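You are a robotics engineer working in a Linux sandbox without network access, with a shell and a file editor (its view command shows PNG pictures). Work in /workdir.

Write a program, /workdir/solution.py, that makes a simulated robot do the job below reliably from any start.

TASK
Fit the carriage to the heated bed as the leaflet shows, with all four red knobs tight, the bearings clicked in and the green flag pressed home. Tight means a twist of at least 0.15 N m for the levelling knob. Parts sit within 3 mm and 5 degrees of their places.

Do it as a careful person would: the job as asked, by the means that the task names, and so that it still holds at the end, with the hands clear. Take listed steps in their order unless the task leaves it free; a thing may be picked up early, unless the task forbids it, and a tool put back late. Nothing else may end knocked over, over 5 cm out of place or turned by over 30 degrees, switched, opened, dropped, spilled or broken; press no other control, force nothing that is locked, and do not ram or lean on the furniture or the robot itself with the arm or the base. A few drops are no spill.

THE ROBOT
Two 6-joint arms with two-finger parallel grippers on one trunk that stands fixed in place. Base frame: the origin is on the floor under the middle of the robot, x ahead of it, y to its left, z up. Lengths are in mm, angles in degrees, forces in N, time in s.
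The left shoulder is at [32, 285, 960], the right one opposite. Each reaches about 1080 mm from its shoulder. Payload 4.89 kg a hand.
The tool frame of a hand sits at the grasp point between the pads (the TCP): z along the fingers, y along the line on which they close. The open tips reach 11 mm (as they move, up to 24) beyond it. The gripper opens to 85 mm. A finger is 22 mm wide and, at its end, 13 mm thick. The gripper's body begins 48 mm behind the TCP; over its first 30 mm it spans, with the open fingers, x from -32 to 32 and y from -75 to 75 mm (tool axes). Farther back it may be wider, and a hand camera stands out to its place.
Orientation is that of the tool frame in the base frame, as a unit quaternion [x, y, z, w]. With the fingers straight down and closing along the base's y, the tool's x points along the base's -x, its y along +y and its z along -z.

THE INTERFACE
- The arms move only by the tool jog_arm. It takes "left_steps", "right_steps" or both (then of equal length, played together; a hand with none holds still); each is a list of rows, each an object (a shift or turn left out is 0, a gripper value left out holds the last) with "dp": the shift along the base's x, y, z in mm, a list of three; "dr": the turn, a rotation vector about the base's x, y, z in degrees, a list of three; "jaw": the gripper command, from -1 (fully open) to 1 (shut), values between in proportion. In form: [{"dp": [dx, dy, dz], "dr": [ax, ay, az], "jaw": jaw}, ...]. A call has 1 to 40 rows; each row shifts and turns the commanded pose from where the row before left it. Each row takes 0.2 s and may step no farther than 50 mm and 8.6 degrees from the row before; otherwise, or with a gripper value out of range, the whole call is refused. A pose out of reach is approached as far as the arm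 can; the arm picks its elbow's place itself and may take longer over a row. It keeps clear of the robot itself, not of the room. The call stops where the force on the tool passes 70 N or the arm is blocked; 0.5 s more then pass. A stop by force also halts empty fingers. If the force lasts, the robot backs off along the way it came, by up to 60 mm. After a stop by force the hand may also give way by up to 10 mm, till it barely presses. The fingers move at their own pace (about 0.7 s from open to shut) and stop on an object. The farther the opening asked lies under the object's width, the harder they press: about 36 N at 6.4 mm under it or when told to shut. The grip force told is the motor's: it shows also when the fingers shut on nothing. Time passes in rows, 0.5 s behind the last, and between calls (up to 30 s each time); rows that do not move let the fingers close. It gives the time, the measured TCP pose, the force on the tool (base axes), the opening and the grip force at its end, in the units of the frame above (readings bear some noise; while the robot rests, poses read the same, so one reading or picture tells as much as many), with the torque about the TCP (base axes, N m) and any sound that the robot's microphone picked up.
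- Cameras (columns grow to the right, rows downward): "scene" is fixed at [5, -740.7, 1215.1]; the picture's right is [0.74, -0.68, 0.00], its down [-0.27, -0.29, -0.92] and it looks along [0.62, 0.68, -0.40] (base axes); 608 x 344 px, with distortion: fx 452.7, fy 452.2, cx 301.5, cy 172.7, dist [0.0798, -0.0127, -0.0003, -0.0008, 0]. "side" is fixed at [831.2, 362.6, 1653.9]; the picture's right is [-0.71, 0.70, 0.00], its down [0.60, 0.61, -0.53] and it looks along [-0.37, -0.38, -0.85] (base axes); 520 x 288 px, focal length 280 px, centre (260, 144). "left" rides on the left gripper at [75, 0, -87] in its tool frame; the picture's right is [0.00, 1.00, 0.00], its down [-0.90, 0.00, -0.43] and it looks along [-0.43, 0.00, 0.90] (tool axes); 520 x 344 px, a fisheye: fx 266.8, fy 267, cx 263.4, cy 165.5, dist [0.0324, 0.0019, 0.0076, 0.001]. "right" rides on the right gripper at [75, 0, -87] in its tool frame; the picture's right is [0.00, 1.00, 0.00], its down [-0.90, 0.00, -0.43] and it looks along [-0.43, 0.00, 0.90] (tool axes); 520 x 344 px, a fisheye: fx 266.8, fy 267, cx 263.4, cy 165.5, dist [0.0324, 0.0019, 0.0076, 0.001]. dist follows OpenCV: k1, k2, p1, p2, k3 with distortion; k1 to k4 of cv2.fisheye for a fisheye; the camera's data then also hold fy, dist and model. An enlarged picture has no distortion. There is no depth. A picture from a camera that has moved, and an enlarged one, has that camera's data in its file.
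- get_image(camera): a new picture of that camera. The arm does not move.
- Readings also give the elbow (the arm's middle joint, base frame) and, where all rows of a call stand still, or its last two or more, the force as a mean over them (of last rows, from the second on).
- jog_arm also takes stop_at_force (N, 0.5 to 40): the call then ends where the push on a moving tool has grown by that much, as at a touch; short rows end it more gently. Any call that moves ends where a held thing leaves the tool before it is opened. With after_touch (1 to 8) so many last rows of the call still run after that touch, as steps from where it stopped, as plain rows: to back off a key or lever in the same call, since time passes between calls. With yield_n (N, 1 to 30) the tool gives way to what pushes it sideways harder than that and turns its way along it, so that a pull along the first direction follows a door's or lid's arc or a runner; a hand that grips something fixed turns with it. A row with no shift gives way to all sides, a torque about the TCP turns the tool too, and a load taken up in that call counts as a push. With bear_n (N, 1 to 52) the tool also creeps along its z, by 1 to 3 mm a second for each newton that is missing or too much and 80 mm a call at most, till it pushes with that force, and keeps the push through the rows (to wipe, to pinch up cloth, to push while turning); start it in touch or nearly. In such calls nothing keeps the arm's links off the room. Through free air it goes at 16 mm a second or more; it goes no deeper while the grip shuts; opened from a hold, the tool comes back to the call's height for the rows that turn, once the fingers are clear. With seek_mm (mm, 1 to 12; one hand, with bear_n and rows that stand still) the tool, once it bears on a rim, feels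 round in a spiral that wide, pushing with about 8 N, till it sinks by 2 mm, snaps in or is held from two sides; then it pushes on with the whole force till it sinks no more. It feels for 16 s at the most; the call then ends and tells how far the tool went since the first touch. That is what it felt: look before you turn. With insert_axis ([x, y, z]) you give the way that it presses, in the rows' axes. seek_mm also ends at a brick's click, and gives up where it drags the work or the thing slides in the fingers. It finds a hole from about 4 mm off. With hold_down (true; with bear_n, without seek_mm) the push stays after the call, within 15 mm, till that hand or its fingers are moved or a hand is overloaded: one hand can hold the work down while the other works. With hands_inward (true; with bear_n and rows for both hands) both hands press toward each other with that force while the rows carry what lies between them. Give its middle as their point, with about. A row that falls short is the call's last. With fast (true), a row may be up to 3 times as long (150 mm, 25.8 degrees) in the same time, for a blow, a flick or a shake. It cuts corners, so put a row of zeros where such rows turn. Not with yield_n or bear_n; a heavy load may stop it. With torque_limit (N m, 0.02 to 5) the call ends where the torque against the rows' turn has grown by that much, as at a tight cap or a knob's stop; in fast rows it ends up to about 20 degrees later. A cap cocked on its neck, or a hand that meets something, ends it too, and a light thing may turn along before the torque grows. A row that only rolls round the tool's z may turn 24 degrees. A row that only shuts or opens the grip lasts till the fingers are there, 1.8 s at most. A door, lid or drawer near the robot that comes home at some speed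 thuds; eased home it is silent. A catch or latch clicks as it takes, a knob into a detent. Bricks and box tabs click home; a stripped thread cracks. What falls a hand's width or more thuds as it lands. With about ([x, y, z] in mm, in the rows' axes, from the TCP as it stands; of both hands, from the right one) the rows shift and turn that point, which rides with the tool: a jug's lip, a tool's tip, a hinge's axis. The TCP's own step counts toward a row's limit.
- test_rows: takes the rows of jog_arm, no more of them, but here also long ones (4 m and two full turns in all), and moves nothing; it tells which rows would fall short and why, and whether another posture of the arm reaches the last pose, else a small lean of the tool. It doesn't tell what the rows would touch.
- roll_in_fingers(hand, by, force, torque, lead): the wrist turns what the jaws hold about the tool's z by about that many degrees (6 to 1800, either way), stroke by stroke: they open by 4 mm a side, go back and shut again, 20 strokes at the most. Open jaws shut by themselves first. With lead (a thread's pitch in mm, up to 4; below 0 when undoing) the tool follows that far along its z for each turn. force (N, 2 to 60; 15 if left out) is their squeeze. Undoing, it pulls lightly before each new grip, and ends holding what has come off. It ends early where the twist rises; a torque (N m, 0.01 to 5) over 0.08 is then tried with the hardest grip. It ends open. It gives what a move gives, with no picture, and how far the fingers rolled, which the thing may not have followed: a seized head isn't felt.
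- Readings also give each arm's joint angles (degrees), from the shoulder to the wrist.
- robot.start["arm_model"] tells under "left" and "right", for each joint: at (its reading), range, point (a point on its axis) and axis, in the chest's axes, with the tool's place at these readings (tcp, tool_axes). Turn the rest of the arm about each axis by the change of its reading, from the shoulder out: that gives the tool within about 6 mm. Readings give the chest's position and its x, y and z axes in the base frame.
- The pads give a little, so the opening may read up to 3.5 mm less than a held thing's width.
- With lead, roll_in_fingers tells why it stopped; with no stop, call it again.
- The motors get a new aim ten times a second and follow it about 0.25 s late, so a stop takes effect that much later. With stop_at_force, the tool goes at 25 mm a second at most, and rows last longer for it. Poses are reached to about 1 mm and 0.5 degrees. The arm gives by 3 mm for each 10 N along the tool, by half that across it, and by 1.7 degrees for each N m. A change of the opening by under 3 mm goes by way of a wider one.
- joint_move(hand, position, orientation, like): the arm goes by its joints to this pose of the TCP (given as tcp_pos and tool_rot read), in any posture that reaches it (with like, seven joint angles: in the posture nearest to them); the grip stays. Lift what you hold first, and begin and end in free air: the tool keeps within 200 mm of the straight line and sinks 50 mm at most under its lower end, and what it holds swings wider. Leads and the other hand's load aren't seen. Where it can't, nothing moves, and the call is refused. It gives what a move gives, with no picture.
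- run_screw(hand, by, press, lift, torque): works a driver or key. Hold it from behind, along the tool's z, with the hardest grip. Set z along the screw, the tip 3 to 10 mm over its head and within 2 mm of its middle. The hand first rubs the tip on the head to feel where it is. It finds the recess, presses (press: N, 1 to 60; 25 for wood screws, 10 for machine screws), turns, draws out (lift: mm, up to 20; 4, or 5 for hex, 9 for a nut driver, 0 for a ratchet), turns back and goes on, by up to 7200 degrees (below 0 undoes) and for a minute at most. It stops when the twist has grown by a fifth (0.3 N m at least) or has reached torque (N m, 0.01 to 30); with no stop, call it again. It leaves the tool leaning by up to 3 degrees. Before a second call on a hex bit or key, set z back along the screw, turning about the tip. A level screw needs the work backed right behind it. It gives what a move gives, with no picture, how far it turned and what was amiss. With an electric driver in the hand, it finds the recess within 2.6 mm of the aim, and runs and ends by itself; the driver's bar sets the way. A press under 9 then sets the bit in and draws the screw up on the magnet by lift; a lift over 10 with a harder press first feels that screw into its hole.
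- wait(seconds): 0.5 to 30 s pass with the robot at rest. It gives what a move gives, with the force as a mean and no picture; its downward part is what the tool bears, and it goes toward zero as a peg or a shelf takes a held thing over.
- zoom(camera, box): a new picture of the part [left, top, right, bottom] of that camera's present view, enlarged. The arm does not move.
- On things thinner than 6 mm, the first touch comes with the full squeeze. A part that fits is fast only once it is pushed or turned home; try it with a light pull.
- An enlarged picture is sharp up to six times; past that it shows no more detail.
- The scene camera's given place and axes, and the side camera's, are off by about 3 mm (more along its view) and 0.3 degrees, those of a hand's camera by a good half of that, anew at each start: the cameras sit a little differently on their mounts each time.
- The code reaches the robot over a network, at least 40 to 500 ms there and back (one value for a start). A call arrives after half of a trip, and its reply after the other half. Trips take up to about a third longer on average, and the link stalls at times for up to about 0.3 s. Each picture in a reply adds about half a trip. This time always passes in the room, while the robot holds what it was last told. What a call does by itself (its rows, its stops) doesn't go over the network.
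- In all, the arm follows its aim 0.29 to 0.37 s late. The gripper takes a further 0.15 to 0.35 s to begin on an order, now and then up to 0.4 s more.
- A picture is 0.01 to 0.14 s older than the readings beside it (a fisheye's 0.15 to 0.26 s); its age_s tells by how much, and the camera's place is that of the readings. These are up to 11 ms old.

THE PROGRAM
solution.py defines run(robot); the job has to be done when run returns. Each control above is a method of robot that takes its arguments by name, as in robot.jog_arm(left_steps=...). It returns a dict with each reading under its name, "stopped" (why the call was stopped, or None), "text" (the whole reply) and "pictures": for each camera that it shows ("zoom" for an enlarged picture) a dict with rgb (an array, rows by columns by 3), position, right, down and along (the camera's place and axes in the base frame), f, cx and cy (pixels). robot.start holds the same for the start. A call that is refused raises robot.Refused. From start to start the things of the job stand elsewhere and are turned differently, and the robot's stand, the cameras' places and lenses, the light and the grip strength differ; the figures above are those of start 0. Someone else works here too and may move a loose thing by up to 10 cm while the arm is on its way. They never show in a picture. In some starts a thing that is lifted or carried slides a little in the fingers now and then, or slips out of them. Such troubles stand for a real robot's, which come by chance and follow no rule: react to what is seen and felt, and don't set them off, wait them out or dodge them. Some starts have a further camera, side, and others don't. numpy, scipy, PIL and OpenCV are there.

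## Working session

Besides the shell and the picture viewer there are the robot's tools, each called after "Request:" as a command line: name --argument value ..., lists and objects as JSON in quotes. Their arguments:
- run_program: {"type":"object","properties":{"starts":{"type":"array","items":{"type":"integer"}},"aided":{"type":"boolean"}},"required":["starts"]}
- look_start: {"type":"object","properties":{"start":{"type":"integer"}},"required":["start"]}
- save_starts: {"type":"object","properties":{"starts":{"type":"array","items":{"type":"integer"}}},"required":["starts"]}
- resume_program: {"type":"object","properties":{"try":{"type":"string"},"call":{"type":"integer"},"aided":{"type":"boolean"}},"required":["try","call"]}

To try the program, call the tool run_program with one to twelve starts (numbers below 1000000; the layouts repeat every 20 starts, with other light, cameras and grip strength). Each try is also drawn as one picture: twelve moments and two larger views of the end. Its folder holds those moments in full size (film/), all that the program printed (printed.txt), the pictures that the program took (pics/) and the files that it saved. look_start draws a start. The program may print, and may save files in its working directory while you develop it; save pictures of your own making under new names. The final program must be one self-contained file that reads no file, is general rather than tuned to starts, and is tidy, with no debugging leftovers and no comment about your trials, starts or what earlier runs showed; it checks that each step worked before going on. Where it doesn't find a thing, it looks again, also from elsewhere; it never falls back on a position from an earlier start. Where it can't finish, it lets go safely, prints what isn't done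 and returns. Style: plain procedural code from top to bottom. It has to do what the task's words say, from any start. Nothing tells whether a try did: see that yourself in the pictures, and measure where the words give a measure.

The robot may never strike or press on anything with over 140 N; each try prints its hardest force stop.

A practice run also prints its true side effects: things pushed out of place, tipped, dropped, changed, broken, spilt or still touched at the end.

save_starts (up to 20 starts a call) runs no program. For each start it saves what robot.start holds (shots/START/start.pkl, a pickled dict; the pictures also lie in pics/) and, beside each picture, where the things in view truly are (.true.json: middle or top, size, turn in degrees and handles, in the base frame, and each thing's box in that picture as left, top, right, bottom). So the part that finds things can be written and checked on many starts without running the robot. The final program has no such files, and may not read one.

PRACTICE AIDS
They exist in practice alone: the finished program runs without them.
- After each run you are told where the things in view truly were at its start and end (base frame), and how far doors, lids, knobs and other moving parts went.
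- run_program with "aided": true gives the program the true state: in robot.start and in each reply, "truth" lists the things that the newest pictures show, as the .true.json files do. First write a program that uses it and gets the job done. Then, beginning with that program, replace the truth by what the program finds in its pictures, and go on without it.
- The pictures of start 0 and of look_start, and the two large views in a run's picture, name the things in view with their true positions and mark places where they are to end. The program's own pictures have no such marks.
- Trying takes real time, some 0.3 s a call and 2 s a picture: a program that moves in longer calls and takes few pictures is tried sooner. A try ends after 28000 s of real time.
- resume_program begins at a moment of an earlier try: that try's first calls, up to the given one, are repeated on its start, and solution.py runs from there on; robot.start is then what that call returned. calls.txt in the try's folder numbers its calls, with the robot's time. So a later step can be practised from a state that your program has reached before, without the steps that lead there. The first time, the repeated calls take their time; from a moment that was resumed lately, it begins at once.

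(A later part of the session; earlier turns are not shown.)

```bash
cd /workdir && sed -n 420,900p solution.py
```

```text
    """The heading of the arm's plane when its wrist stands over the point."""
    reach = (point - shoulder(hand))[:2]
    aside = math.degrees(math.asin(min(1, 134 / norm(reach))))
    return heading(reach) + (aside if hand == "left" else -aside)


def tool_yaw(pose):
    level = frame(turn=lean_of(pose))[:3, :3].T @ pose[:3, :3]
    return heading(-level[:, 0])


def lean_of(pose):
    """The turn that tips a tool pointing straight down to the direction of this one."""
    x, y, z = pose[:3, 2]
    return np.array([y, -x, 0]) * math.degrees(math.atan2(math.hypot(x, y), -z)) / max(math.hypot(x, y), 1e-9)


def pointing(at, yaw, lean=(0, 0, 0)):
    return frame(at, lean) @ upright(0, 0, 0, yaw) @ FINGERS_DOWN


def wrist_turn(hand, pose):
    return wrap(tool_yaw(pose) - azimuth(hand, place(pose, (0, 0, -242))))


def wrist_joints(hand, pose):
    """The level direction in which the arm points, and the middles of its first two wrist joints."""
    wrist = place(pose, (0, 0, -242))
    outward, across = upright(0, 0, 0, azimuth(hand, wrist))[:3, :2].T
    link = np.cross(across, pose[:3, 2])
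    joint = wrist + 100 * link / norm(link)
    return outward, np.array([joint + (127 if hand == "left" else -127) * across, joint])


def stretch(hand, pose):
    """How far the elbow has to span, from the shoulder to the wrist, for this tool pose."""
    outward, joints = wrist_joints(hand, pose)
    span = joints[0] - shoulder(hand)
    return math.copysign(math.hypot(span @ outward, span[2]), span @ outward)


def body_gap(hand, pose):
    """How near the hand and its wrist come to the robot's platform, to their own shoulder and to the parked arm."""
    joints, own, side = wrist_joints(hand, pose)[1], shoulder(hand), 1 if hand == "left" else -1
    on_hand = [(0, 0, -242), (0, 0, -170), (0, 45, -70), (0, -45, -70), (75, 0, -100), (0, 0, -10)]
    points = np.vstack([joints, place(pose, on_hand)])
    other = own * (1, -1, 1)
    parked = other + (120, 69 * side, 0)
    gaps = [np.maximum(points[:, 0] - 154, points[:, 2] - 796)]
    for start, link, radius in ((own, np.array([0, 0, -200]), 80), (own, 1.09 * (joints[1] - joints[0]), 78),
                                (other, parked - other, 87), (parked, np.array([-94, 161 * side, 384]), 78)):
        along = np.clip((points - start) @ link / (link @ link), 0, 1)
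        gaps.append(norm(points - start - np.outer(along, link), axis=1) - radius)
    return (np.min(gaps, 0) - (82, 54, 49, 45, 42, 42, 26, 41)).min()


def reach_left(hand, pose):
    """How far the pose is from the limits of the arm; below 0 beyond them."""
    span = stretch(hand, pose)
    return min(810 - span, span - 120, 164 - abs(wrist_turn(hand, pose)), body_gap(hand, pose) - 8)


def poses_between(hand, start, end, pace):
    """The poses of a straight move, pace mm apart at most, that turns the wrist the way that its range allows."""
    yaw, lean = tool_yaw(start), lean_of(start)
    shift, tip, turn = end[:3, 3] - start[:3, 3], lean_of(end) - lean, wrap(tool_yaw(end) - yaw)
    turn += 360 * round((wrist_turn(hand, end) - wrist_turn(hand, start) - turn) / 360)
    count = max(1, math.ceil(norm(shift) / pace), math.ceil(math.hypot(turn, norm(tip)) / 7.5))
    return [pointing(start[:3, 3] + s * shift, yaw + s * turn, lean + s * tip) for s in np.linspace(0, 1, count + 1)]


def jog(robot, hand, rows, **options):
    """Play the rows. Returns why they were stopped, if they were."""
    for done in range(0, len(rows), 40):
        reply = note(robot.jog_arm(**{hand + "_steps": rows[done:done + 40]}, **options))
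        if reply["stopped"]:
            aim[hand] = tool(hand)
            return reply["stopped"]
    return None


def move(robot, hand, *poses, pace=45.0, **options):
    """Go straight from pose to pose and come to rest. Returns why the move was stopped, if it was."""
    rows = []
    for pose in poses:
        path = poses_between(hand, aim[hand], pose, pace)
        for a, b in zip(path, path[1:]):
            rows.append({"dp": (b[:3, 3] - a[:3, 3]).tolist(), "dr": turn_between(a, b).tolist()})
        rows.append({})
        aim[hand] = pose
    return jog(robot, hand, rows + [{}], **options)


def set_opening(robot, hand, width):
    jog(robot, hand, [{"jaw": float(np.clip(1 - width / 42.5, -1, 1))}, {}, {}])


def settle(robot, hand, goal, within=0.35):
    """The arm lands a little off each time: correct it till it stands at the goal."""
    for _ in range(7):
        off, turned = goal[:3, 3] - tool(hand)[:3, 3], turn_between(tool(hand), goal)
        if norm(off[:2]) < within and abs(off[2]) < 3 * within and norm(turned) < 0.7 * within:
            break
        move(robot, hand, nudged(aim[hand], 0.7 * np.r_[off, turned], np.eye(3)))


def take_picture(robot, hand, point, half):
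    """An enlarged picture that shows at least half mm on each side of the point."""
    x, y, z = place(inv(tool(hand) @ CAMERA), point)
    own = lens[hand]
    off_axis = math.atan2(math.hypot(x, y), z)
    size = max(30.0, own["f"] * math.atan2(half, norm((x, y, z))))
    middle = np.array([own["cx"], own["cy"]]) + own["f"] * off_axis * np.array([x, y]) / max(1e-6, math.hypot(x, y))
    limit = np.array(own["rgb"].shape[1::-1])
    middle = middle.clip(20, limit - 20)
    corners = np.r_[(middle - size).clip(0), np.minimum(middle + size, limit)]
    zoom = note(robot.zoom(camera=hand, box=[int(c) for c in corners]))["pictures"]["zoom"]
    pose = frame(zoom["position"])
    pose[:3, :3] = Rotation.from_matrix(np.c_[zoom["right"], zoom["down"], zoom["along"]]).as_matrix()
    rgb = np.asarray(zoom["rgb"], np.float32)
    return {"rgb": rgb, "tone": np.log(cv2.GaussianBlur(rgb, (0, 0), 1.0) + 25), "maps": {},
            "pose": offset[hand] @ nudged(pose, -bias[hand], np.eye(3)) @ mount[hand],
            "f": zoom["f"], "centre": np.array([zoom["cx"], zoom["cy"]]), "hand": (fingers(opening(hand)), tool(hand))}


def viewing(point, distance, yaw, lean=(0, 0, 0), above_axis=10.0):
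    """A tool pose from which the hand camera sees the point, so many degrees above its axis."""
    pose = pointing((0, 0, 0), yaw, lean)
    a = math.radians(CAMERA_TILT - above_axis)
    return shifted(pose, point - place(pose, CAMERA[:3, 3] + distance * np.array([-math.sin(a), 0, math.cos(a)])))


def remove_bias(hand, pictures):
    """The camera rides rigidly on the hand: what doesn't turn with the hand is an error of its readings."""
    slopes, gaps = [0.2 * np.eye(6)[3:]], [np.zeros((3, 2))]
    for picture in pictures:
        at, camera = picture["hand"][1], picture["pose"]
        slopes.append(np.c_[at[:3, :3], np.eye(3)])
        gaps.append(np.c_[(camera - at @ CAMERA)[:3, 3], turn_between(at @ CAMERA, camera)])
    bias[hand] = np.linalg.lstsq(np.vstack(slopes), np.vstack(gaps), rcond=None)[0][3:].T.ravel()
    for picture in pictures:
        picture["pose"] = nudged(picture["pose"], -bias[hand], np.eye(3))


def fit_camera(hand, bed, pictures):
    """Fit the bed and the hand camera's place on its mount together. Returns the bed and the share of edges found."""
    give = np.array([5, 5, 10, 0.15, 0.15, 3, 1.5, 1.5, 3, 0.13, 0.13, 0.13])
    drawn = np.zeros(12)
    seen_at = [best_pose(SHAPES["bed"], [bed], p, (12, 12, 18), 1.0, p["pose"][:3, :3]) for p in pictures]
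    seen_at = [fit(SHAPES["bed"], pose, [picture], (5, 5, 10, 0.01, 0.01, 2), reaches=(0.8, 0.6, 0.4))[0]
               for pose, picture in zip(seen_at, pictures)]
    for reach, width in ((0.5, 10), (0.8, 0.4), (0.5, 0.25), (0.4, 0.2)):
        found, total = [], 0
        for pose, picture in zip(seen_at, pictures):
            edges = seen_edges(SHAPES["bed"], pose, picture)
            if len(edges):
                unit = max(4.0, pixels_per_mm(picture, place(pose, edges[:, :3].mean(0))))
                pixels, normals, good = match_edges(picture, pose, edges, reach * unit)
                found.append((picture, edges[good, :3], pixels[good], normals[good] / unit))
                total += len(edges)

        def errors(step):
            moved, tweak = nudged(bed, step[:6], np.eye(3)), frame(step[6:9], step[9:])
            return np.concatenate([
                ((project({**p, "pose": p["pose"] @ tweak}, place(moved, points)) - pixels) * normals).sum(1)
                for p, points, pixels, normals in found])

        step = robust_step(errors, give, drawn, width)
        share = (abs(errors(step)) < 0.3).sum() / total
        bed, drawn, tweak = nudged(bed, step[:6], np.eye(3)), drawn + step, frame(step[6:9], step[9:])
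        mount[hand], seen_at = mount[hand] @ tweak, [bed] * len(pictures)
        for picture in pictures:
            picture["pose"] = picture["pose"] @ tweak
    return bed, share


# ---------------------------------------------------------------- finding things in a picture

HUES = {"red": (-12, 13), "orange": (14, 33), "yellow": (34, 62), "green": (80, 140), "blue": (195, 235)}
STANDING, LYING, ON_EDGE, UPSIDE_DOWN = (frame(turn=turn) for turn in ((0, 0, 0), (0, 90, 0), (90, 0, 0), (180, 0, 0)))

ROUND = ("knob", "long spacer", "short spacer", "bearing")
ON_BENCH = (2, 2, 0.01, 0.01, 0.01, 5)

# colour, how much of the part shows it, the spread of its spot, and the ways it rests with their turning periods
LOOKS = {
    "carriage": ("orange", 0.1, 30, [(STANDING, 360)]),
    "knob": ("red", 0.8, 10, [(STANDING, 360 / 14), (LYING, 360), (UPSIDE_DOWN, 360 / 14)]),
    "strain relief": ("orange", 0.8, 9, [(STANDING, 360)]),
    "long spacer": ("yellow", 0.7, 5, [(STANDING, 1), (LYING, 180)]),
    "flag": ("green", 0.8, 6, [(STANDING, 180), (LYING, 360), (ON_EDGE, 360)]),
    "short spacer": ("grey", 0.9, 5, [(STANDING, 1), (LYING, 180)]),
    "bearing": ("grey", 0.9, 6, [(LYING, 180)]),
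}


def colour_mask(picture, colour):
    if colour not in picture["maps"]:
        smooth = cv2.GaussianBlur(picture["rgb"], (0, 0), 1)
        hue, strength, brightness = cv2.split(cv2.cvtColor(smooth, cv2.COLOR_RGB2HSV))
        vivid = (strength > 0.3) & (brightness > 10) if colour == "green" else (strength > 0.45) & (brightness > 35)
        low, high = HUES.get(colour, (0, 0))
        picture["maps"][colour] = ~vivid if colour == "grey" else vivid & ((hue - low) % 360 < high - low)
    return picture["maps"][colour]


def spots(picture, colour, spread, level):
    """The points of the level where the colour gathers; grey things show by differing from what surrounds them."""
    scale = picture["f"] / (picture["pose"][2, 3] - level)
    mask = colour_mask(picture, colour)
    if colour == "grey":
        grey = picture["rgb"].mean(2).astype(np.uint8)
        around = cv2.medianBlur(grey, min(255, 2 * int(20 * scale) + 1)) + 10.0
        colourless = cv2.erode(mask.astype(np.uint8), np.ones((2 * int(5 * scale) + 1,) * 2)) > 0
        mask = colourless & (abs(np.log((grey + 10.0) / around)) > 0.18)
    shrink = spread * scale / 3
    small = cv2.resize(mask.astype(np.float32), None, fx=1 / shrink, fy=1 / shrink, interpolation=cv2.INTER_AREA)
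    heat = cv2.GaussianBlur(small, (0, 0), 3)
    peaks = (heat >= cv2.dilate(heat, np.ones((13, 13)))) & (heat > (0.3 if spread < 20 else 0.15))
    middles = cv2.connectedComponentsWithStats(peaks.astype(np.uint8))[3][1:]
    return on_level(picture, (middles + 0.5) * shrink - 0.5, level)


def edge_points(kind, pose):
    return place(pose, SHAPES[kind]["edges"][:, :3])


def colour_share(picture, kind, pose):
    """How well the part's outline agrees with where the picture shows its colour, from 0 to 1."""
    colour, share = LOOKS[kind][:2]
    pixels = project(picture, edge_points(kind, pose))
    low, high = pixels.min(0), pixels.max(0)
    steps = np.linspace(-0.15, 1.15, 32)
    pixels = low + (high - low) * np.stack(np.meshgrid(steps, steps), -1).reshape(-1, 2)
    pixels = pixels[in_view(picture, pixels)]
    eye, beyond = picture["pose"][:3, 3], on_level(picture, pixels, pose[2, 3] - 50)
    free = ~hidden(beyond, eye, *picture["hand"])
    inside = hidden(beyond, eye, SHAPES[kind], pose)[free]
    coloured = colour_mask(picture, colour)[tuple(pixels[free, ::-1].astype(int).T)]
    spilt = 0 if colour == "grey" else (coloured & ~inside).sum()
    return min(1.0, (coloured & inside).sum() / max(1, inside.sum() + spilt) / share)


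def middle_of(kind, pose):
    return place(pose, SHAPES[kind]["bounds"].mean(0))


def radius_of(kind):
    return norm(SHAPES[kind]["edges"][:, :3] - middle_of(kind, STANDING), axis=1).max()


def at_rest(kind, way, point, yaw=0.0):
    """The pose of the part when it rests this way on the point."""
    foot = edge_points(kind, way)[:, 2].min()
    return upright(*point, yaw) @ shifted(way, -np.r_[middle_of(kind, way)[:2], foot])


def bearing_tones(picture, pose, along, across):
    """The brightness on a grid over the bearing and its surroundings, as the camera faces it."""
    facing = pose @ upright(0, 0, 0, heading(place(inv(pose), picture["pose"][:3, 3])))
    points = [[(math.sqrt(max(0, 7.5 ** 2 - y * y)), y, z) for y in across] for z in along]
    return sample(picture["tone"], project(picture, place(facing, points))).mean(2)


def stripe_share(picture, pose):
    """A bearing shows even stripes along its axis that stop at both ends; the brightest outshines its surroundings."""
    along, across = np.linspace(-15, 15, 7), np.linspace(-6.75, 6.75, 13)
    body, ends = bearing_tones(picture, pose, along, across), bearing_tones(picture, pose, (-27, -20, 20, 27), across)
    uneven, beside = body.std(0).mean(), bearing_tones(picture, pose, along, (-11, 11)).mean(0).max()
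    stripes = (abs(np.diff(body.mean(0))).sum() - 3 * uneven) / 0.5
    stop = min((ends[0] - ends[1]).std(), (ends[2] - ends[3]).std()) / (uneven + 0.05)
    shine = 0.7 + (body.mean(0).max() - beside) / 0.3
    return float(np.clip((stripes, stop, shine), (0, 0.1, 0.4), 1).prod())


def pattern_share(picture, kind, pose):
    """How well the part's face agrees, from 0 to 1.

    A short spacer shows a plain ring round its hole, a knob a brass nut on top only.
    """
    towards = place(inv(pose), picture["pose"][:3, 3])
    if kind == "bearing":
        return stripe_share(picture, pose)
    if kind == "knob" and abs(towards[2]) > 0.25 * norm(towards):
        points = np.array([ring(0, 0, math.copysign(5.5, towards[2]), radius)[:, :3] for radius in (2, 3, 4, 5)])
        red, green, blue = sample(picture["rgb"], project(picture, place(pose, points))).T
        brass = ((green - blue) > 0.33 * red + 3).mean() > 0.08
        return 1.0 if brass == (towards[2] > 0) else 0.5
    if kind == "short spacer" and abs(towards[2]) > 0.7 * norm(towards):
        points = np.array([ring(0, 0, math.copysign(7, towards[2]), radius)[:, :3] for radius in (1, 5.4)])
        hole, face = sample(picture["tone"], project(picture, place(pose, points))).mean(2)
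        return float(np.clip((face.mean() - hole.mean()) / 0.4, 0, 1) * np.clip(1.5 - face.std() / 0.08, 0, 1))
    return 0.5 if kind == "short spacer" else 1.0


def likeness(picture, kind, pose):
    return colour_share(picture, kind, pose) * pattern_share(picture, kind, pose)


def agreement(pictures, kind, pose, give):
    """Fit the part to the pictures. Returns how well it agrees with them, from 0 to 1, and its pose."""
    pose, share = fit(SHAPES[kind], pose, pictures, give, reaches=(1.2, 0.7, 0.4))
    if len(pictures) > 1:
        stiff = (0.3, 0.3, 0.01, 0.01, 0.01, 0.01)
        share = np.mean([fit(SHAPES[kind], pose, [picture], stiff, reaches=(0.6, 0.4))[1] for picture in pictures])
    shown = in_view(pictures[0], project(pictures[0], edge_points(kind, pose))).mean()
    return share * shown * np.mean([likeness(picture, kind, pose) for picture in pictures]), pose


def resting_matches(picture, kind, point, reach, grain):
    """For each way that the part may rest near the point, its best match as a (score, pose) pair."""
    for way, period in LOOKS[kind][3]:
        radius = norm(edge_points(kind, at_rest(kind, way, point))[:, :2] - point[:2], axis=1).max()
        count = math.ceil(period / math.degrees(2 * grain / radius))
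        poses = [at_rest(kind, way, point, period * k / count) for k in range(count)]
        matches = search(SHAPES[kind], poses, [picture], (reach, reach, 0), grain)[:4]
        yield max(((score * likeness(picture, kind, pose), pose) for score, pose in matches), key=first)


def top_of(kind, pose):
    return edge_points(kind, pose)[:, 2].max()


def sticks_in(kind, pose, depth=1.5):
    """Whether the part would stick so deep in the bench, the bed or the bearing rest at this pose."""
    points = edge_points(kind, pose)
    for thing in things:
        if thing["kind"] in ("bench", "bed", "rest"):
            planes = SHAPES[thing["kind"]]["solids"]
            gaps = (planes[..., :3] @ place(inv(thing["pose"]), points).T - planes[..., 3:]).max(1).min(0)
            if (gaps < -depth).mean() > 0.02:
                return True
    return False


def tilted(kind, pose, ray, lifts, turns):
    """The pose lifted along the ray and turned about the part's middle, in all ways that keep it out of things."""
    middle = middle_of(kind, pose)
    poses = [frame(middle + ray * lift / ray[2], turn) @ shifted(pose, -middle) for lift in lifts for turn in turns]
    return [pose for pose in poses if not sticks_in(kind, pose, 3.5)] or [pose]


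def raised_match(pictures, kind, resting, steep):
    """The best match of a part that may lie or lean on something; resting is how it looks in the first picture."""
    shape, free, step = SHAPES[kind], (2, 2, 3, 5, 5, 5), min(11.0, 300 / radius_of(kind))
    ray = pictures[0]["pose"][:3, 3] - middle_of(kind, resting)
    axes = [resting[:3, k] for k in range(2 if kind in ROUND else 3) if abs(resting[2, k]) < 0.5]
    axes = [axis - ray * (axis @ ray) / (ray @ ray) for axis in axes]
    turns = slight = np.array([np.zeros(3)] + [step * k * axis for axis in axes for k in (-2, -1, 1, 2)])
    if steep:
        grid = itertools.product(np.arange(-3, 4) * 1.3 * step, repeat=len(axes))
        turns = [np.dot(tilts, axes) for tilts in grid if norm(tilts) < 4.2 * step]
    poses = tilted(kind, resting, ray, (0, 3, 6, 9, 13, 18, 23, 28, 33), turns)
    starts = search(shape, poses, pictures, (7, 7, 0) if steep else (3, 3, 0), 1.4 if steep else 1.0)[:4]
    if steep:
        nudges = np.array(list(itertools.product([0], [0], *[(-1, 0, 1)] * 4))) * (0, 0, 2.5, 0.6 * step, 0.6 * step, 9)
        groups = [[nudged(pose, nudge, pose[:3, :3]) for nudge in nudges] for _, pose in starts]
        starts = [search(shape, poses, pictures, (3, 3, 0), 1.0)[0] for poses in groups]
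    rough = max((agreement(pictures, kind, pose, free) for _, pose in starts), key=first)
    starts = search(shape, tilted(kind, rough[1], ray, range(-4, 7, 2), 0.4 * slight), pictures, (3, 3, 0), 0.6)[:6]
    return max(rough, *(agreement(pictures, kind, pose, free) for _, pose in starts), key=first)


def flat_or_raised(pictures, kind, resting, steep):
    """A part is taken to rest flat unless it matches clearly better when raised. Returns a (share, pose) pair."""
    raised = raised_match(pictures, kind, resting, steep)
    level = np.r_[(raised[1] - resting)[:3, 3], turn_between(resting, raised[1])] * (1, 1, 0, 0, 0, 1)
    flats = [agreement(pictures, kind, nudged(resting, step, np.eye(3)), ON_BENCH) for step in (0 * level, level)]
    flat = max(((share * (0.6 if sticks_in(kind, pose) else 1), pose) for share, pose in flats), key=first)
    higher = top_of(kind, raised[1]) - top_of(kind, resting) > 2.5
    return raised if higher and raised[0] > max(0.4, flat[0] + 0.14) else flat


# ---------------------------------------------------------------- moving among the things

COUNTS = {"carriage": 1, "knob": 4, "strain relief": 1, "long spacer": 3, "flag": 1, "short spacer": 1, "bearing": 3}


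def known(kind):
    return [thing for thing in things if thing["kind"] == kind]


def likely(kind):
    """The most likely loose parts of this kind, as many as are still to be fitted."""
    ranked = sorted((part for part in parts if part["kind"] == kind), key=lambda part: -part["score"])
    return ranked[:COUNTS[kind] - len(known(kind))]


def shapes_of(chosen, but=None):
    return [(SHAPES[thing["kind"]], thing["pose"]) for thing in chosen if thing is not but]


def obstacles(but=None):
    return shapes_of(sum(map(likely, COUNTS), things), but)


@functools.cache
def hand_balls(width):
    """Balls (x, y, z, radius) in the tool frame that stand for the hand at this opening."""
    tip = tip_length(width)
    balls = [(x, a * (width / 2 + y), tip - back, 0) for a in SIGNS
             for back, half, thick in ((0, 11, 13), (9, 11, 13), (18, 11, 15), (27, 13, 20), (36, 13, 25), (48, 19, 30))
             for x in np.linspace(-half, half, 7) for y in np.linspace(0, thick, 4)]
    balls += [(x, y, z, 8) for x in (-32, 0, 32) for y in np.linspace(-67, 67, 7) for z in (-56, -75)]
    return np.array(balls + [(0, 0, z, 50) for z in (-120, -160, -200)] + [(75, 0, -100, 35), (0, 0, -242, 70)])


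def clearance(hand, pose, width, others, load=None):
    """How near the hand, its wrist and its load come to the others, up to 25 mm. A gap over a top counts fourfold."""
    balls = hand_balls(round(width))
    points = [place(pose, balls[:, :3]), wrist_joints(hand, pose)[1]]
    if load:
        points.append(place(pose @ load["held"], SHAPES[load["kind"]]["edges"][::3, :3]))
    points = np.vstack(points)
    radii = np.r_[balls[:, 3], 65, 65, np.zeros(len(points) - len(balls) - 2)]
    least = 25.0
    for shape, other in others:
        local = (points - other[:3, 3]) @ other[:3, :3]
        near = np.maximum(shape["bounds"][0] - local, local - shape["bounds"][1]).max(1) - radii < least
        if near.any():
            planes = shape["solids"].transpose(1, 0, 2)
            weights = np.where(planes[..., :3] @ other[2, :3] > 0.95, 4, 1)[..., None]
            gaps = (planes[..., :3] @ local[near].T - planes[..., 3:] - radii[near]) * weights
            least = min(least, gaps.max(0).min())
    return least


def travel(robot, hand, goal, load=None):
    """Go up, across and down to the goal, as low as the things allow. Returns why the move was stopped, if it was."""
    start = aim[hand] = tool(hand)
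    others = obstacles() + [(SHAPES["bench"], shifted(bench["pose"], (0, 0, 25))) for bench in known("bench")]
    best = (math.inf, [])
    for rise, detour in itertools.product((0, 15, 30, 50, 80, 120, 170, 230, 290, 360), (0, 150)):
        height = min(start[2, 3], goal[2, 3]) + rise
        way = [shifted(pose, (0, 0, max(0, height - pose[2, 3]))) for pose in (start, goal)]
        if detour:
            path = poses_between(hand, *way, 20)
            halfway = path[len(path) // 2]
            way.insert(1, shifted(halfway, (detour * np.sign(550 - halfway[0, 3]), 0, 0)))
        poses = [pose for a, b in zip(way, way[1:]) for pose in poses_between(hand, a, b, 20)]
        gaps = [clearance(hand, shifted(pose, (0, 0, -5)), opening(hand), others, load) for pose in poses]
        beyond = sum(max(0, -5 - reach_left(hand, pose)) for pose in poses)
        best = min(best, (sum(max(0, 12 - gap) for gap in gaps) + 0.1 * beyond, way), key=first)
        if best[0] == 0:
            break
    return move(robot, hand, *best[1], goal)


def rest_pose(hand):
    return pointing((330, 620 if hand == "left" else -620, 1090), 0)


def use(robot, hand):
    """Take the other hand out of this one's way."""
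    for other in HANDS:
        if other != hand and norm(aim[other][:3, 3] - rest_pose(other)[:3, 3]) > 20:
            travel(robot, other, rest_pose(other))


def usable(hand, pose):
    return reach_left(hand, pose) > 0 and clearance(hand, shifted(pose, (0, 0, -15)), 85, obstacles()) > 20


def look_from(robot, hand, pose, point, half):
    """Take a picture of the point from this pose, with the fingers open. None if the hand doesn't get there."""
    use(robot, hand)
    if travel(robot, hand, pose):
        return None
    if opening(hand) < 80:
        set_opening(robot, hand, 85)
    return take_picture(robot, hand, point, half)


def look_down(robot, hands, point, height, half, yaws=(0, 90, -90, 180), slants=(0,)):
    """Take pictures of the point at these slants from above. The hands lean as little as their reach allows."""
    tips = [upright(0, 0, 0, way)[:3, 0] * size for size in range(8, 49, 8) for way in range(0, 360, 45)]
    for tip, hand, yaw in itertools.product([np.zeros(3)] + tips, hands, yaws):
        across, distance = upright(0, 0, 0, yaw)[:3, 1], height / math.cos(math.radians(min(30, norm(tip))))
        poses = [viewing(point, distance, yaw, tip + (12 - slant / 2) * across, 13.5 - slant / 2) for slant in slants]
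        if all(usable(hand, pose) for pose in poses):
            pictures = [look_from(robot, hand, pose, point, half) for pose in poses]
```

```bash
cd /workdir && sed -n 900,1330p solution.py
```

```text
            pictures = [look_from(robot, hand, pose, point, half) for pose in poses]
            return pictures if None not in pictures else []
    return []


# ---------------------------------------------------------------- the survey

BENCH_GUESS = 740.0


def bed_yaws():
    return [heading(known("bed")[0]["pose"][:3, 1]) + turn for turn in (0, 90, -90, 180)]


def hands_for(point):
    return HANDS if point[1] > -100 else HANDS[::-1]


def outline_warmth(picture, bed):
    """How much warmer the picture's colour is along the bed's orange outline than inside it."""
    warmth = picture["tone"][..., 0] - picture["tone"][..., 2]
    lines = [outline((-92 + gap, -46 - gap), (64 + gap, 97 - gap), 6, 2)[None, :, :3] for gap in (-2, 0, 2, 4, 11)]
    *along, inside = (np.median(sample(warmth, project(picture, place(bed, points)))) for points in lines)
    return max(along) - inside


def bed_in(picture):
    """The bed's pose, from two opposite blue corner blocks and the orange outline; None if it isn't there."""
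    shape, eye, poses, turns = SHAPES["bed"], picture["pose"][:3, 3], [], (0, 90, 180, 270)
    for a, b in itertools.combinations(spots(picture, "blue", 10, BENCH_GUESS), 2):
        ratio = 287 / norm(a - b)
        if 0.85 < ratio < 1.15:
            middle = eye + ratio * ((a + b) / 2 - eye) - (0, 0, 6)
            poses += [upright(*middle, heading(b - a) + turn + 45 + off) for turn in turns for off in (-1.5, 0, 1.5)]
    if not poses:
        return None
    rough = best_pose(shape, poses, picture, (9, 9, 18), 1.5, picture["pose"][:3, :3])
    fits = [fit(shape, rough @ upright(0, 0, 0, turn), [picture], (5, 5, 10, 0.01, 0.01, 3), reaches=(1.0, 0.6, 0.4))
            for turn in turns]
    pose, share = max(fits, key=lambda match: outline_warmth(picture, match[0]))
    return pose if share > 0.45 and outline_warmth(picture, pose) > 0.06 else None


def find_bed(robot, point):
    """Look for the bed from over the point. True if it is found."""
    for bed in map(bed_in, look_down(robot, hands_for(point), point, 500, 330)):
        if bed is not None:
            things[:] = [{"kind": kind, "pose": bed} for kind in ("bench", "next workplace", "bed")]
            find_fixtures(robot, ["leaflet"])
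            return True
    return False


def find_fixture(picture, kind, x):
    """The pose of the leaflet or the bearing rest, if the picture shows it near this x of the bed."""
    bed, shape = known("bed")[0]["pose"], SHAPES[kind]
    at, radii = ((x, 260, 0), (200, 90, 0)) if kind == "leaflet" else ((x - 50, 180, 0), (200, 70, 0))
    poses = [bed @ upright(*at, yaw) for yaw in np.arange(-21, 22, 1.5)]
    pose = best_pose(shape, poses, picture, radii, 4, bed[:3, :3])
    poses = [pose @ upright(0, 0, 0, yaw) for yaw in (-1, -0.5, 0, 0.5, 1)]
    pose = best_pose(shape, poses, picture, (12, 5, 0), 1.3, bed[:3, :3])
    pose, share = fit(shape, pose, [picture], ON_BENCH, reaches=(0.6, 0.4))
    return pose if share > 0.5 else None


def find_fixtures(robot, missing):
    """The leaflet and the bearing rest stand behind the bed; the hands have to keep clear of them."""
    for x in (0, -200, 200):
        point = place(known("bed")[0]["pose"], (x, 230, 0))
        pictures = look_down(robot, hands_for(point), point, 520, 340, bed_yaws()) if missing else []
        for picture, kind in itertools.product(pictures, missing):
            pose = find_fixture(picture, kind, x)
            if pose is not None:
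                things[:] = [thing for thing in things if thing["kind"] != kind] + [{"kind": kind, "pose": pose}]
                missing.remove(kind)


def measure_rest(pictures, point):
    """The bearing rest is loose: if it stands near the point, measure it anew."""
    shape = SHAPES["rest"]
    for rest in known("rest"):
        if (abs(place(inv(rest["pose"]), point)[:2]) < (170, 50)).all():
            turned = [frame(point, (0, 0, yaw)) @ shifted(rest["pose"], -point) for yaw in np.arange(-10, 10.1, 0.5)]
            starts = [search(shape, [rest["pose"]], pictures, (3, 3, 0), 0.5)[0][1],
                      search(shape, turned, pictures, (10, 10, 0), 0.8)[0][1]]
            (near, near_share), (far, far_share) = (fit(shape, start, pictures, (1, 1, 0.01, 0.01, 0.01, 0.2))
                                                    for start in starts)
            if max(near_share, far_share - 0.15) > 0.35:
                rest["pose"] = near if near_share > far_share - 0.15 else far


def calibrate(robot, hand):
    """Look at the bed from several sides, to learn where it is for this hand and how the camera sits on its mount."""
    bed = known("bed")[0]["pose"]
    middle, corner = place(bed, (0, 0, 6)), place(bed, (-69, 80, 6))
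    yaw = azimuth(hand, middle)
    across = upright(0, 0, 0, yaw)[:3, 1]
    pictures, mount[hand], bias[hand] = [], np.eye(4), np.zeros(6)
    for point, distance, turn, tip, above_axis, half in ((middle, 300, 0, -10, 15, 125), (middle, 300, 80, 0, 15, 125),
                                                         (corner, 190, 80, 0, 0, 42), (corner, 190, -80, 0, 0, 42),
                                                         (corner, 190, 0, 0, 0, 42), (corner, 210, 0, 25, 5, 42)):
        pose = viewing(point, distance, yaw + turn, -tip * across, above_axis)
        picture = usable(hand, pose) and look_from(robot, hand, pose, point, half)
        if picture:
            pictures.append(picture)
    if len(pictures) < 3:
        return None
    remove_bias(hand, pictures)
    bed, share = fit_camera(hand, bed, pictures)
    return bed if share > 0.8 else None


def tune_arms(robot):
    """Measure the bed with each hand, and correct the left arm so that both agree. True if that worked."""
    right = calibrate(robot, "right")
    if right is None:
        return False
    for kind in ("bench", "bed"):
        known(kind)[0]["pose"] = right
    left = calibrate(robot, "left")
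    if left is None:
        return False
    offset["left"] = right @ inv(left)
    aim["left"] = offset["left"] @ aim["left"]
    return True


def ground_under(picture, point):
    """Where a part that shows at this point rests: on the fitted carriage if that is behind it, else on the bench."""
    pixel, level = project(picture, point), known("bench")[0]["pose"][2, 3]
    for carriage in known("carriage"):
        if hidden(on_level(picture, [pixel], level), picture["pose"][:3, 3], SHAPES["carriage"], carriage["pose"])[0]:
            level = carriage["pose"][2, 3] + 4
    return np.r_[on_level(picture, pixel, level + 8)[:2], level]


def is_fitted(picture, kind, pose):
    """Whether what the picture shows at this pose is a part of this kind that is already in its place."""
    beyond = on_level(picture, [project(picture, middle_of(kind, pose))], BENCH_GUESS - 20)
    return any(hidden(beyond, picture["pose"][:3, 3], SHAPES[kind], thing["pose"])[0] for thing in known(kind))


def note_part(picture, kind, point):
    """Match a part of this kind near the point, and note it unless a better match is known there."""
    ground, reach = ground_under(picture, point), 20 if kind in ("bearing", "carriage") else 8
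    score, pose = max(resting_matches(picture, kind, ground, reach, max(1.5, radius_of(kind) / 35)), key=first)
    telltale = LOOKS[kind][0] in ("red", "yellow", "green")
    if score < (0.02 if telltale else 0.12) or is_fitted(picture, kind, pose):
        return
    share, pose = agreement([picture], kind, pose, ON_BENCH)
    middle = middle_of(kind, pose)
    score = max(score * share / max(0.01, likeness(picture, kind, pose)), 0.15 * telltale)
    score *= 0.4 ** sum(miss == kind and norm(at - middle[:2]) < 12 for miss, at in misses)
    on_bed = abs(place(inv(known("bed")[0]["pose"]), middle)[:2]).max() < 100
    if kind == "bearing" and on_bed or kind == "short spacer" and abs(pose[2, 2]) < 0.5:
        score *= 0.5
    rivals = [part for part in parts
              if part["kind"] == kind and norm(middle_of(kind, part["pose"]) - middle) < max(14, 0.6 * radius_of(kind))]
    if score > max([0.05] + [part["score"] for part in rivals]):
        forget(*rivals)
        parts.append({"kind": kind, "pose": pose, "score": score})


def take_stock(picture):
    """Replace what is known of the loose parts in this picture by what it shows."""
    bed, eye = known("bed")[0]["pose"], picture["pose"][:3, 3]
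    forget(*[part for part in parts
             if in_view(picture, project(picture, edge_points(part["kind"], part["pose"])), 20).all()])
    for kind in (kind for kind in COUNTS if len(known(kind)) < COUNTS[kind]):
        colour, _, spread, _ = LOOKS[kind]
        points = spots(picture, colour, spread, bed[2, 3] + 8)
        points = points[(abs(place(inv(bed), points)[:, :2] - (-40, 170)) < (440, 350)).all(1)]
        for shape, pose in [picture["hand"]] + shapes_of(known("leaflet") + known(kind)):
            points = points[~hidden(points, eye, shape, pose)]
        for point in points:
            note_part(picture, kind, point)


def forget(*gone):
    parts[:] = [part for part in parts if not any(part is other for other in gone)]


def doubt(part):
    misses.append((part["kind"], middle_of(part["kind"], part["pose"])[:2]))


def look_at(robot, point, height=400):
    for picture in look_down(robot, hands_for(point), point, height, 0.44 * height, bed_yaws()):
        take_stock(picture)


def bench_points(shift=0):
    return [place(known("bed")[0]["pose"], (x + shift, y + shift, 0))
            for x, y in ((-270, -30), (-270, 220), (0, 220), (0, -30), (270, -30), (270, 220))]


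def look_for(robot, kind, near):
    """Look the bench over, beginning near the point, till a part of this kind is known."""
    for shift, height in ((0, 400), (50, 330), (-50, 360)):
        for point in sorted(bench_points(shift), key=lambda point: norm(point - near)):
            if any(part["score"] > (0.1 if shift else 0.14) for part in likely(kind)):
                return
            look_at(robot, point, height)


def locate(part, pictures):
    """Measure a part in a picture from aside and one from above. False if it isn't there."""
    kind, matches = part["kind"], []
    ground = ground_under(pictures[0], middle_of(kind, part["pose"]))
    grain = max(1.0, radius_of(kind) / 50)
    restings = [pose for score, pose in resting_matches(pictures[0], kind, ground, 16, grain) if score > 0.03]
    for steep in (False, True):
        if all(share < 0.65 for share, _ in matches):
            matches += [flat_or_raised(pictures, kind, resting, steep) for resting in restings]
    share, pose = max(matches, key=first, default=(0, None))
    if share < 0.3 or any(is_fitted(picture, kind, pose) for picture in pictures):
        return False
    part["pose"] = pose
    return True


def free_spot(part):
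    """The nearest point of the bench with room all round for the part and the fingers."""
    bed, room = known("bed")[0]["pose"], radius_of(part["kind"]) + 32
    points = [place(bed, (x, y, 0)) for x in range(-320, 301, 20) for y in range(-70, 171, 20)]
    for point in sorted(points, key=lambda point: norm(point - part["pose"][:3, 3])):
        probes = point + np.vstack([ring(0, 0, 2, radius, 24)[:, :3] for radius in np.arange(0, room, 8.0)])
        if not any(hidden(probes, point + (0, 0, 2000), *other).any() for other in obstacles(part)):
            return point
    return np.r_[middle_of(part["kind"], part["pose"])[:2], bed[2, 3]]


# ---------------------------------------------------------------- grasping

# the point between the pads, how far below it the fingertips reach (most and least), and the width by closing axis
GRIPS = {
    "strain relief": ((12, 6, 12), (3.2, 1), {1: 14}),
    "short spacer": ((0, 0, 0), (4.5, -1), {1: 16}),
    "long spacer": ((0, 0, 0), (6, -1), {1: 16}),
    "carriage": ((0, 0, 15), (6, 2), {0: 36}),
    "knob": ((0, 0, 0), (3.2, 0), {1: 40}),
    "bearing": ((0, 0, 0), (4.8, 2.5), {1: 15}),
    "flag": ((0, 0, 16), (5, 1), {0: 10, 1: 18}),
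}


def unspun(kind, held):
    """How a round part is turned about its own axis doesn't matter: turn it square to the fingers."""
    if kind not in ROUND:
        return held
    return held @ upright(0, 0, 0, heading(held[1 if abs(held[1, 2]) < 0.7 else 0, :2]) - 90)


def like_seats(kind, seat):
    """The seat in all the turns that the part's symmetry allows."""
    spins = range(0, 360, 15) if kind in ROUND else (0, 180) if kind == "flag" else (0,)
    flips = (0, 180) if kind in ROUND and kind != "knob" else (0,)
    return np.array([seat @ upright(0, 0, 0, spin) @ frame(turn=(flip, 0, 0)) for spin in spins for flip in flips])


def grasp_poses(part):
    """The ways to take hold of the part, as (cost, tool pose, width) triples."""
    kind, pose = part["kind"], part["pose"]
    point, depths, widths = GRIPS[kind]
    closings = [(sign * pose[:3, axis], width) for axis, width in widths.items() for sign in SIGNS]
    asides = (0, 4, -4)
    if kind in ROUND:
        level, spins = pose @ upright(0, 0, 0, heading(pose[2, :2])), range(0, 360, 15)
        if abs(pose[2, 2]) < 0.85:
            spins, depths, asides = (0, 180, 8, -8, 172, 188), (max(4.8, depths[0] - 0.5), 2.5), (0, 4, -4, 11, -11)
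            closings = [(sign * pose[:3, 2], np.ptp(SHAPES[kind]["edges"][:, 2])) for sign in SIGNS]
        else:
            closings = []
        closings += [((level @ upright(0, 0, 0, spin))[:3, 1], widths[1]) for spin in spins]
    for closing, width in (item for item in closings if abs(item[0][2]) < 0.55):
        across = np.cross(closing, (0, 0, -1)) / math.hypot(*closing[:2])
        square = frame(place(pose, point))
        square[:3, :3] = np.c_[across, closing, np.cross(across, closing)]
        for pitch, rank, aside in itertools.product((0, 10, -10, 20, -20, 32, -32, 45, -45), range(3), asides):
            a = math.radians(pitch)
            bite = (np.interp(rank, (0, 2), depths) - 11 * abs(math.sin(a)) + aside * math.sin(a)) / math.cos(a)
            if bite > -4:
                grasp = square @ frame(turn=(0, pitch, 0)) @ frame((aside, 0, bite - tip_length(width)))
                yield 1.5 * rank + 0.6 * abs(aside) + 0.05 * abs(pitch) + 0.1 * norm(lean_of(grasp)), grasp, width


def reach_cost(hand, pose):
    left = min(reach_left(hand, shifted(pose, (0, 0, rise))) for rise in (0, 50))
    return abs(wrist_turn(hand, pose)) / 150 + max(0, 40 - left) / 25 if left > 0 else math.inf


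def crowding(hand, pose, width, others):
    gap = clearance(hand, pose, width, others)
    return math.inf if gap < 0.8 else 0.7 * max(0, 6 - gap) + 0.05 * (25 - gap)


def fumble_cost(pose):
    """A grasp that has failed gives way to others."""
    offs = [inv(fumble) @ pose for fumble in fumbles]
    return 2 * sum(norm(off[:3, 3]) < 3.5 and abs(off.diagonal()).min() > 0.994 for off in offs)


def plan_release(hand, kind, held, width, seats, others):
    """The best of the seats for a part held this way, as a (cost, seat) pair."""
    goals, best = seats @ inv(unspun(kind, held)), (math.inf, None)
    costs = 0.1 * np.degrees(np.arccos(np.clip(-goals[:, 2, 2], -1, 1)))
    for k in costs.argsort():
        if costs[k] > min(6.2, best[0]):
            break
        cost = costs[k] + reach_cost(hand, goals[k])
        if cost < best[0]:
            best = min(best, (cost + crowding(hand, goals[k], width + 6, others), seats[k]), key=first)
    return best


def plan_grasp(part, seats):
    """The best grasp that also lets the part be set on one of the seats; None if there is none."""
    kind, others, own = part["kind"], obstacles(part), [(SHAPES[part["kind"]], part["pose"])]
    best, releases = {"cost": 24.0}, {}
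    for (cost, pose, width), hand in itertools.product(sorted(grasp_poses(part), key=first), HANDS):
        if cost + 3 > best["cost"]:
            break
        cost += reach_cost(hand, pose) + fumble_cost(pose) + norm(aim[hand][:3, 3] - pose[:3, 3]) / 400
        held = inv(pose) @ part["pose"]
        key = (hand, (unspun(kind, held).round(1) + 0.0).tobytes())
        if cost + releases.get(key, 0) >= best["cost"]:
            continue
        cost, spare = min((cost + 0.3 * (11 - spare) + crowding(hand, pose, width + spare, others), spare)
                          for spare in (11, 6))
        if cost >= best["cost"] or clearance(hand, pose, width + spare, own) < 0.8:
            continue
        if clearance(hand, pose, width, others) > 0.8:
            if key not in releases:
                releases[key] = plan_release(hand, kind, held, width, seats, others)[0]
            cost += releases[key]
            if cost < best["cost"]:
                best = {"cost": cost, "kind": kind, "hand": hand, "pose": pose, "width": width, "open": width + spare}
    return best if "hand" in best else None


def holds(load):
    return abs(opening(load["hand"]) - load["width"] + 0.7) < 2.6


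def picture_of(robot, hand, kind, pose):
    return take_picture(robot, hand, middle_of(kind, pose), radius_of(kind) + 10)


def between_fingers(picture, load):
    """Where the picture shows the part in the tool's frame; None if it can't be made out.

    One picture hardly tells a shift along the fingers from one across them: a part tends to slide downward.
    """
    shape, at = SHAPES[load["kind"]], picture["hand"][1]
    axes, pose, reaches = at[:3, :3], at @ load["held"], (1.0, 0.6, 0.4, 0.4)
    poses = [pose @ upright(0, 0, 0, spin) for spin in ((0, 4, -4, 8, -8, 12) if load["kind"] == "knob" else (0,))]
    starts = [best_pose(shape, poses, picture, (radius, 2, 0), 0.5, axes) for radius in (1.5, 7)]
    fits = [fit(shape, start, [picture], (2, 2, 0.15, 0.5, 1, 1.5), axes, reaches=reaches) for start in starts]
    steady, share = max(fits, key=second)
    across = abs((steady - pose)[:3, 3] @ axes[:, 0])
    if share > 0.6 and across < 1.8:
        return inv(at) @ steady
    pivot, slant = at @ frame((0, 0, tip_length(load["width"]) - 6)), min(4.0, 120 / radius_of(load["kind"]))
    poses = [shifted(pivot @ frame(turn=(0, slant * k, 0)) @ inv(pivot) @ pose, (0, 0, -slide))
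             for k in range(-5, 6) for slide in range(-5, 13)]
    fits = [fit(shape, start, [picture], (0.7, 1, 2, 0.5, 4, 1.5), axes, reaches=reaches)
            for _, start in search(shape, poses, [picture], (1.5, 2, 0), 0.7, axes)[:10]]
    slid, slid_share = max(fits, key=second)
    risen = (slid - pose)[2, 3] > 0.5
    if slid_share > max(0.62, share + (0.05 if risen else -0.08)):
        return inv(at) @ slid
    return inv(at) @ steady if share > 0.6 and across < 4 else None


def pick_up(robot, part, load):
    """Go down round the part, looking at it on the way, and lift it. False if it isn't in the hand then."""
    kind, hand, pose = part["kind"], load["hand"], part["pose"]
    use(robot, hand)
    set_opening(robot, hand, load["open"])
    if travel(robot, hand, shifted(load["pose"], (0, 0, 48))):
        return False
    forget(part)
    for height, pace in ((8, 5), (0, 2.5)):
        picture = picture_of(robot, hand, kind, pose)
        pose = best_pose(SHAPES[kind], [pose], picture, (4, 4, 0), 0.6)
        pose, share = fit(SHAPES[kind], pose, [picture], ON_BENCH)
        if share < 0.4:
            print(f"The {kind} is no longer where it was measured.")
            break
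        moved = middle_of(kind, pose) - middle_of(kind, part["pose"])
        goal = shifted(load["pose"], moved + (0, 0, height))
        off = goal[:3, 3] - tool(hand)[:3, 3]
        way = [shifted(aim[hand], off * (1, 1, 0)), shifted(aim[hand], off)]
        if move(robot, hand, *way, pace=pace, stop_at_force=5) and tool(hand)[2, 3] - goal[2, 3] > 2.2:
            break
    else:
        load.update(held=inv(tool(hand)) @ shifted(part["pose"], moved), home=tool(hand))
        load["held"][1, 3] -= place(load["held"], GRIPS[kind][0])[1]
        set_opening(robot, hand, 0)
        if holds(load):
            if not move(robot, hand, shifted(aim[hand], (0, 0, 12)), pace=3):
                move(robot, hand, shifted(aim[hand], (0, 0, 30)), pace=10)
            if holds(load):
                return True
            print(f"The {kind} slipped as it was lifted.")
            jog(robot, hand, [{}] * 4)
            if opening(hand) > 3:
                push_down(robot, hand, load["home"], 4)
        set_opening(robot, hand, load["open"])
    move(robot, hand, shifted(aim[hand], (0, 0, 48)), pace=10)
    return False


def push_down(robot, hand, goal, force):
    """Go down till the hand presses with this force. Returns how far above the goal it stands."""
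    depth = tool(hand)[2, 3] - goal[2, 3] + 10 + 0.35 * force
    move(robot, hand, shifted(aim[hand], (0, 0, -depth)), pace=np.clip(force / 6, 0.8, 1.5), stop_at_force=force)
    return tool(hand)[2, 3] - goal[2, 3]


def let_go(robot, load):
    """Ease the push off first, so that the arm doesn't spring back while the fingers open."""
    hand = load["hand"]
    jog(robot, hand, [{}, {}])
    for _ in range(5):
        push = now[hand + "_mean force"][2]
        if push < 2:
            break
        move(robot, hand, shifted(aim[hand], (0, 0, 0.25 * (push - 1))), pace=1.5)
    set_opening(robot, hand, load["width"] + 6)
    move(robot, hand, shifted(aim[hand], (0, 0, 20)), pace=5)
```

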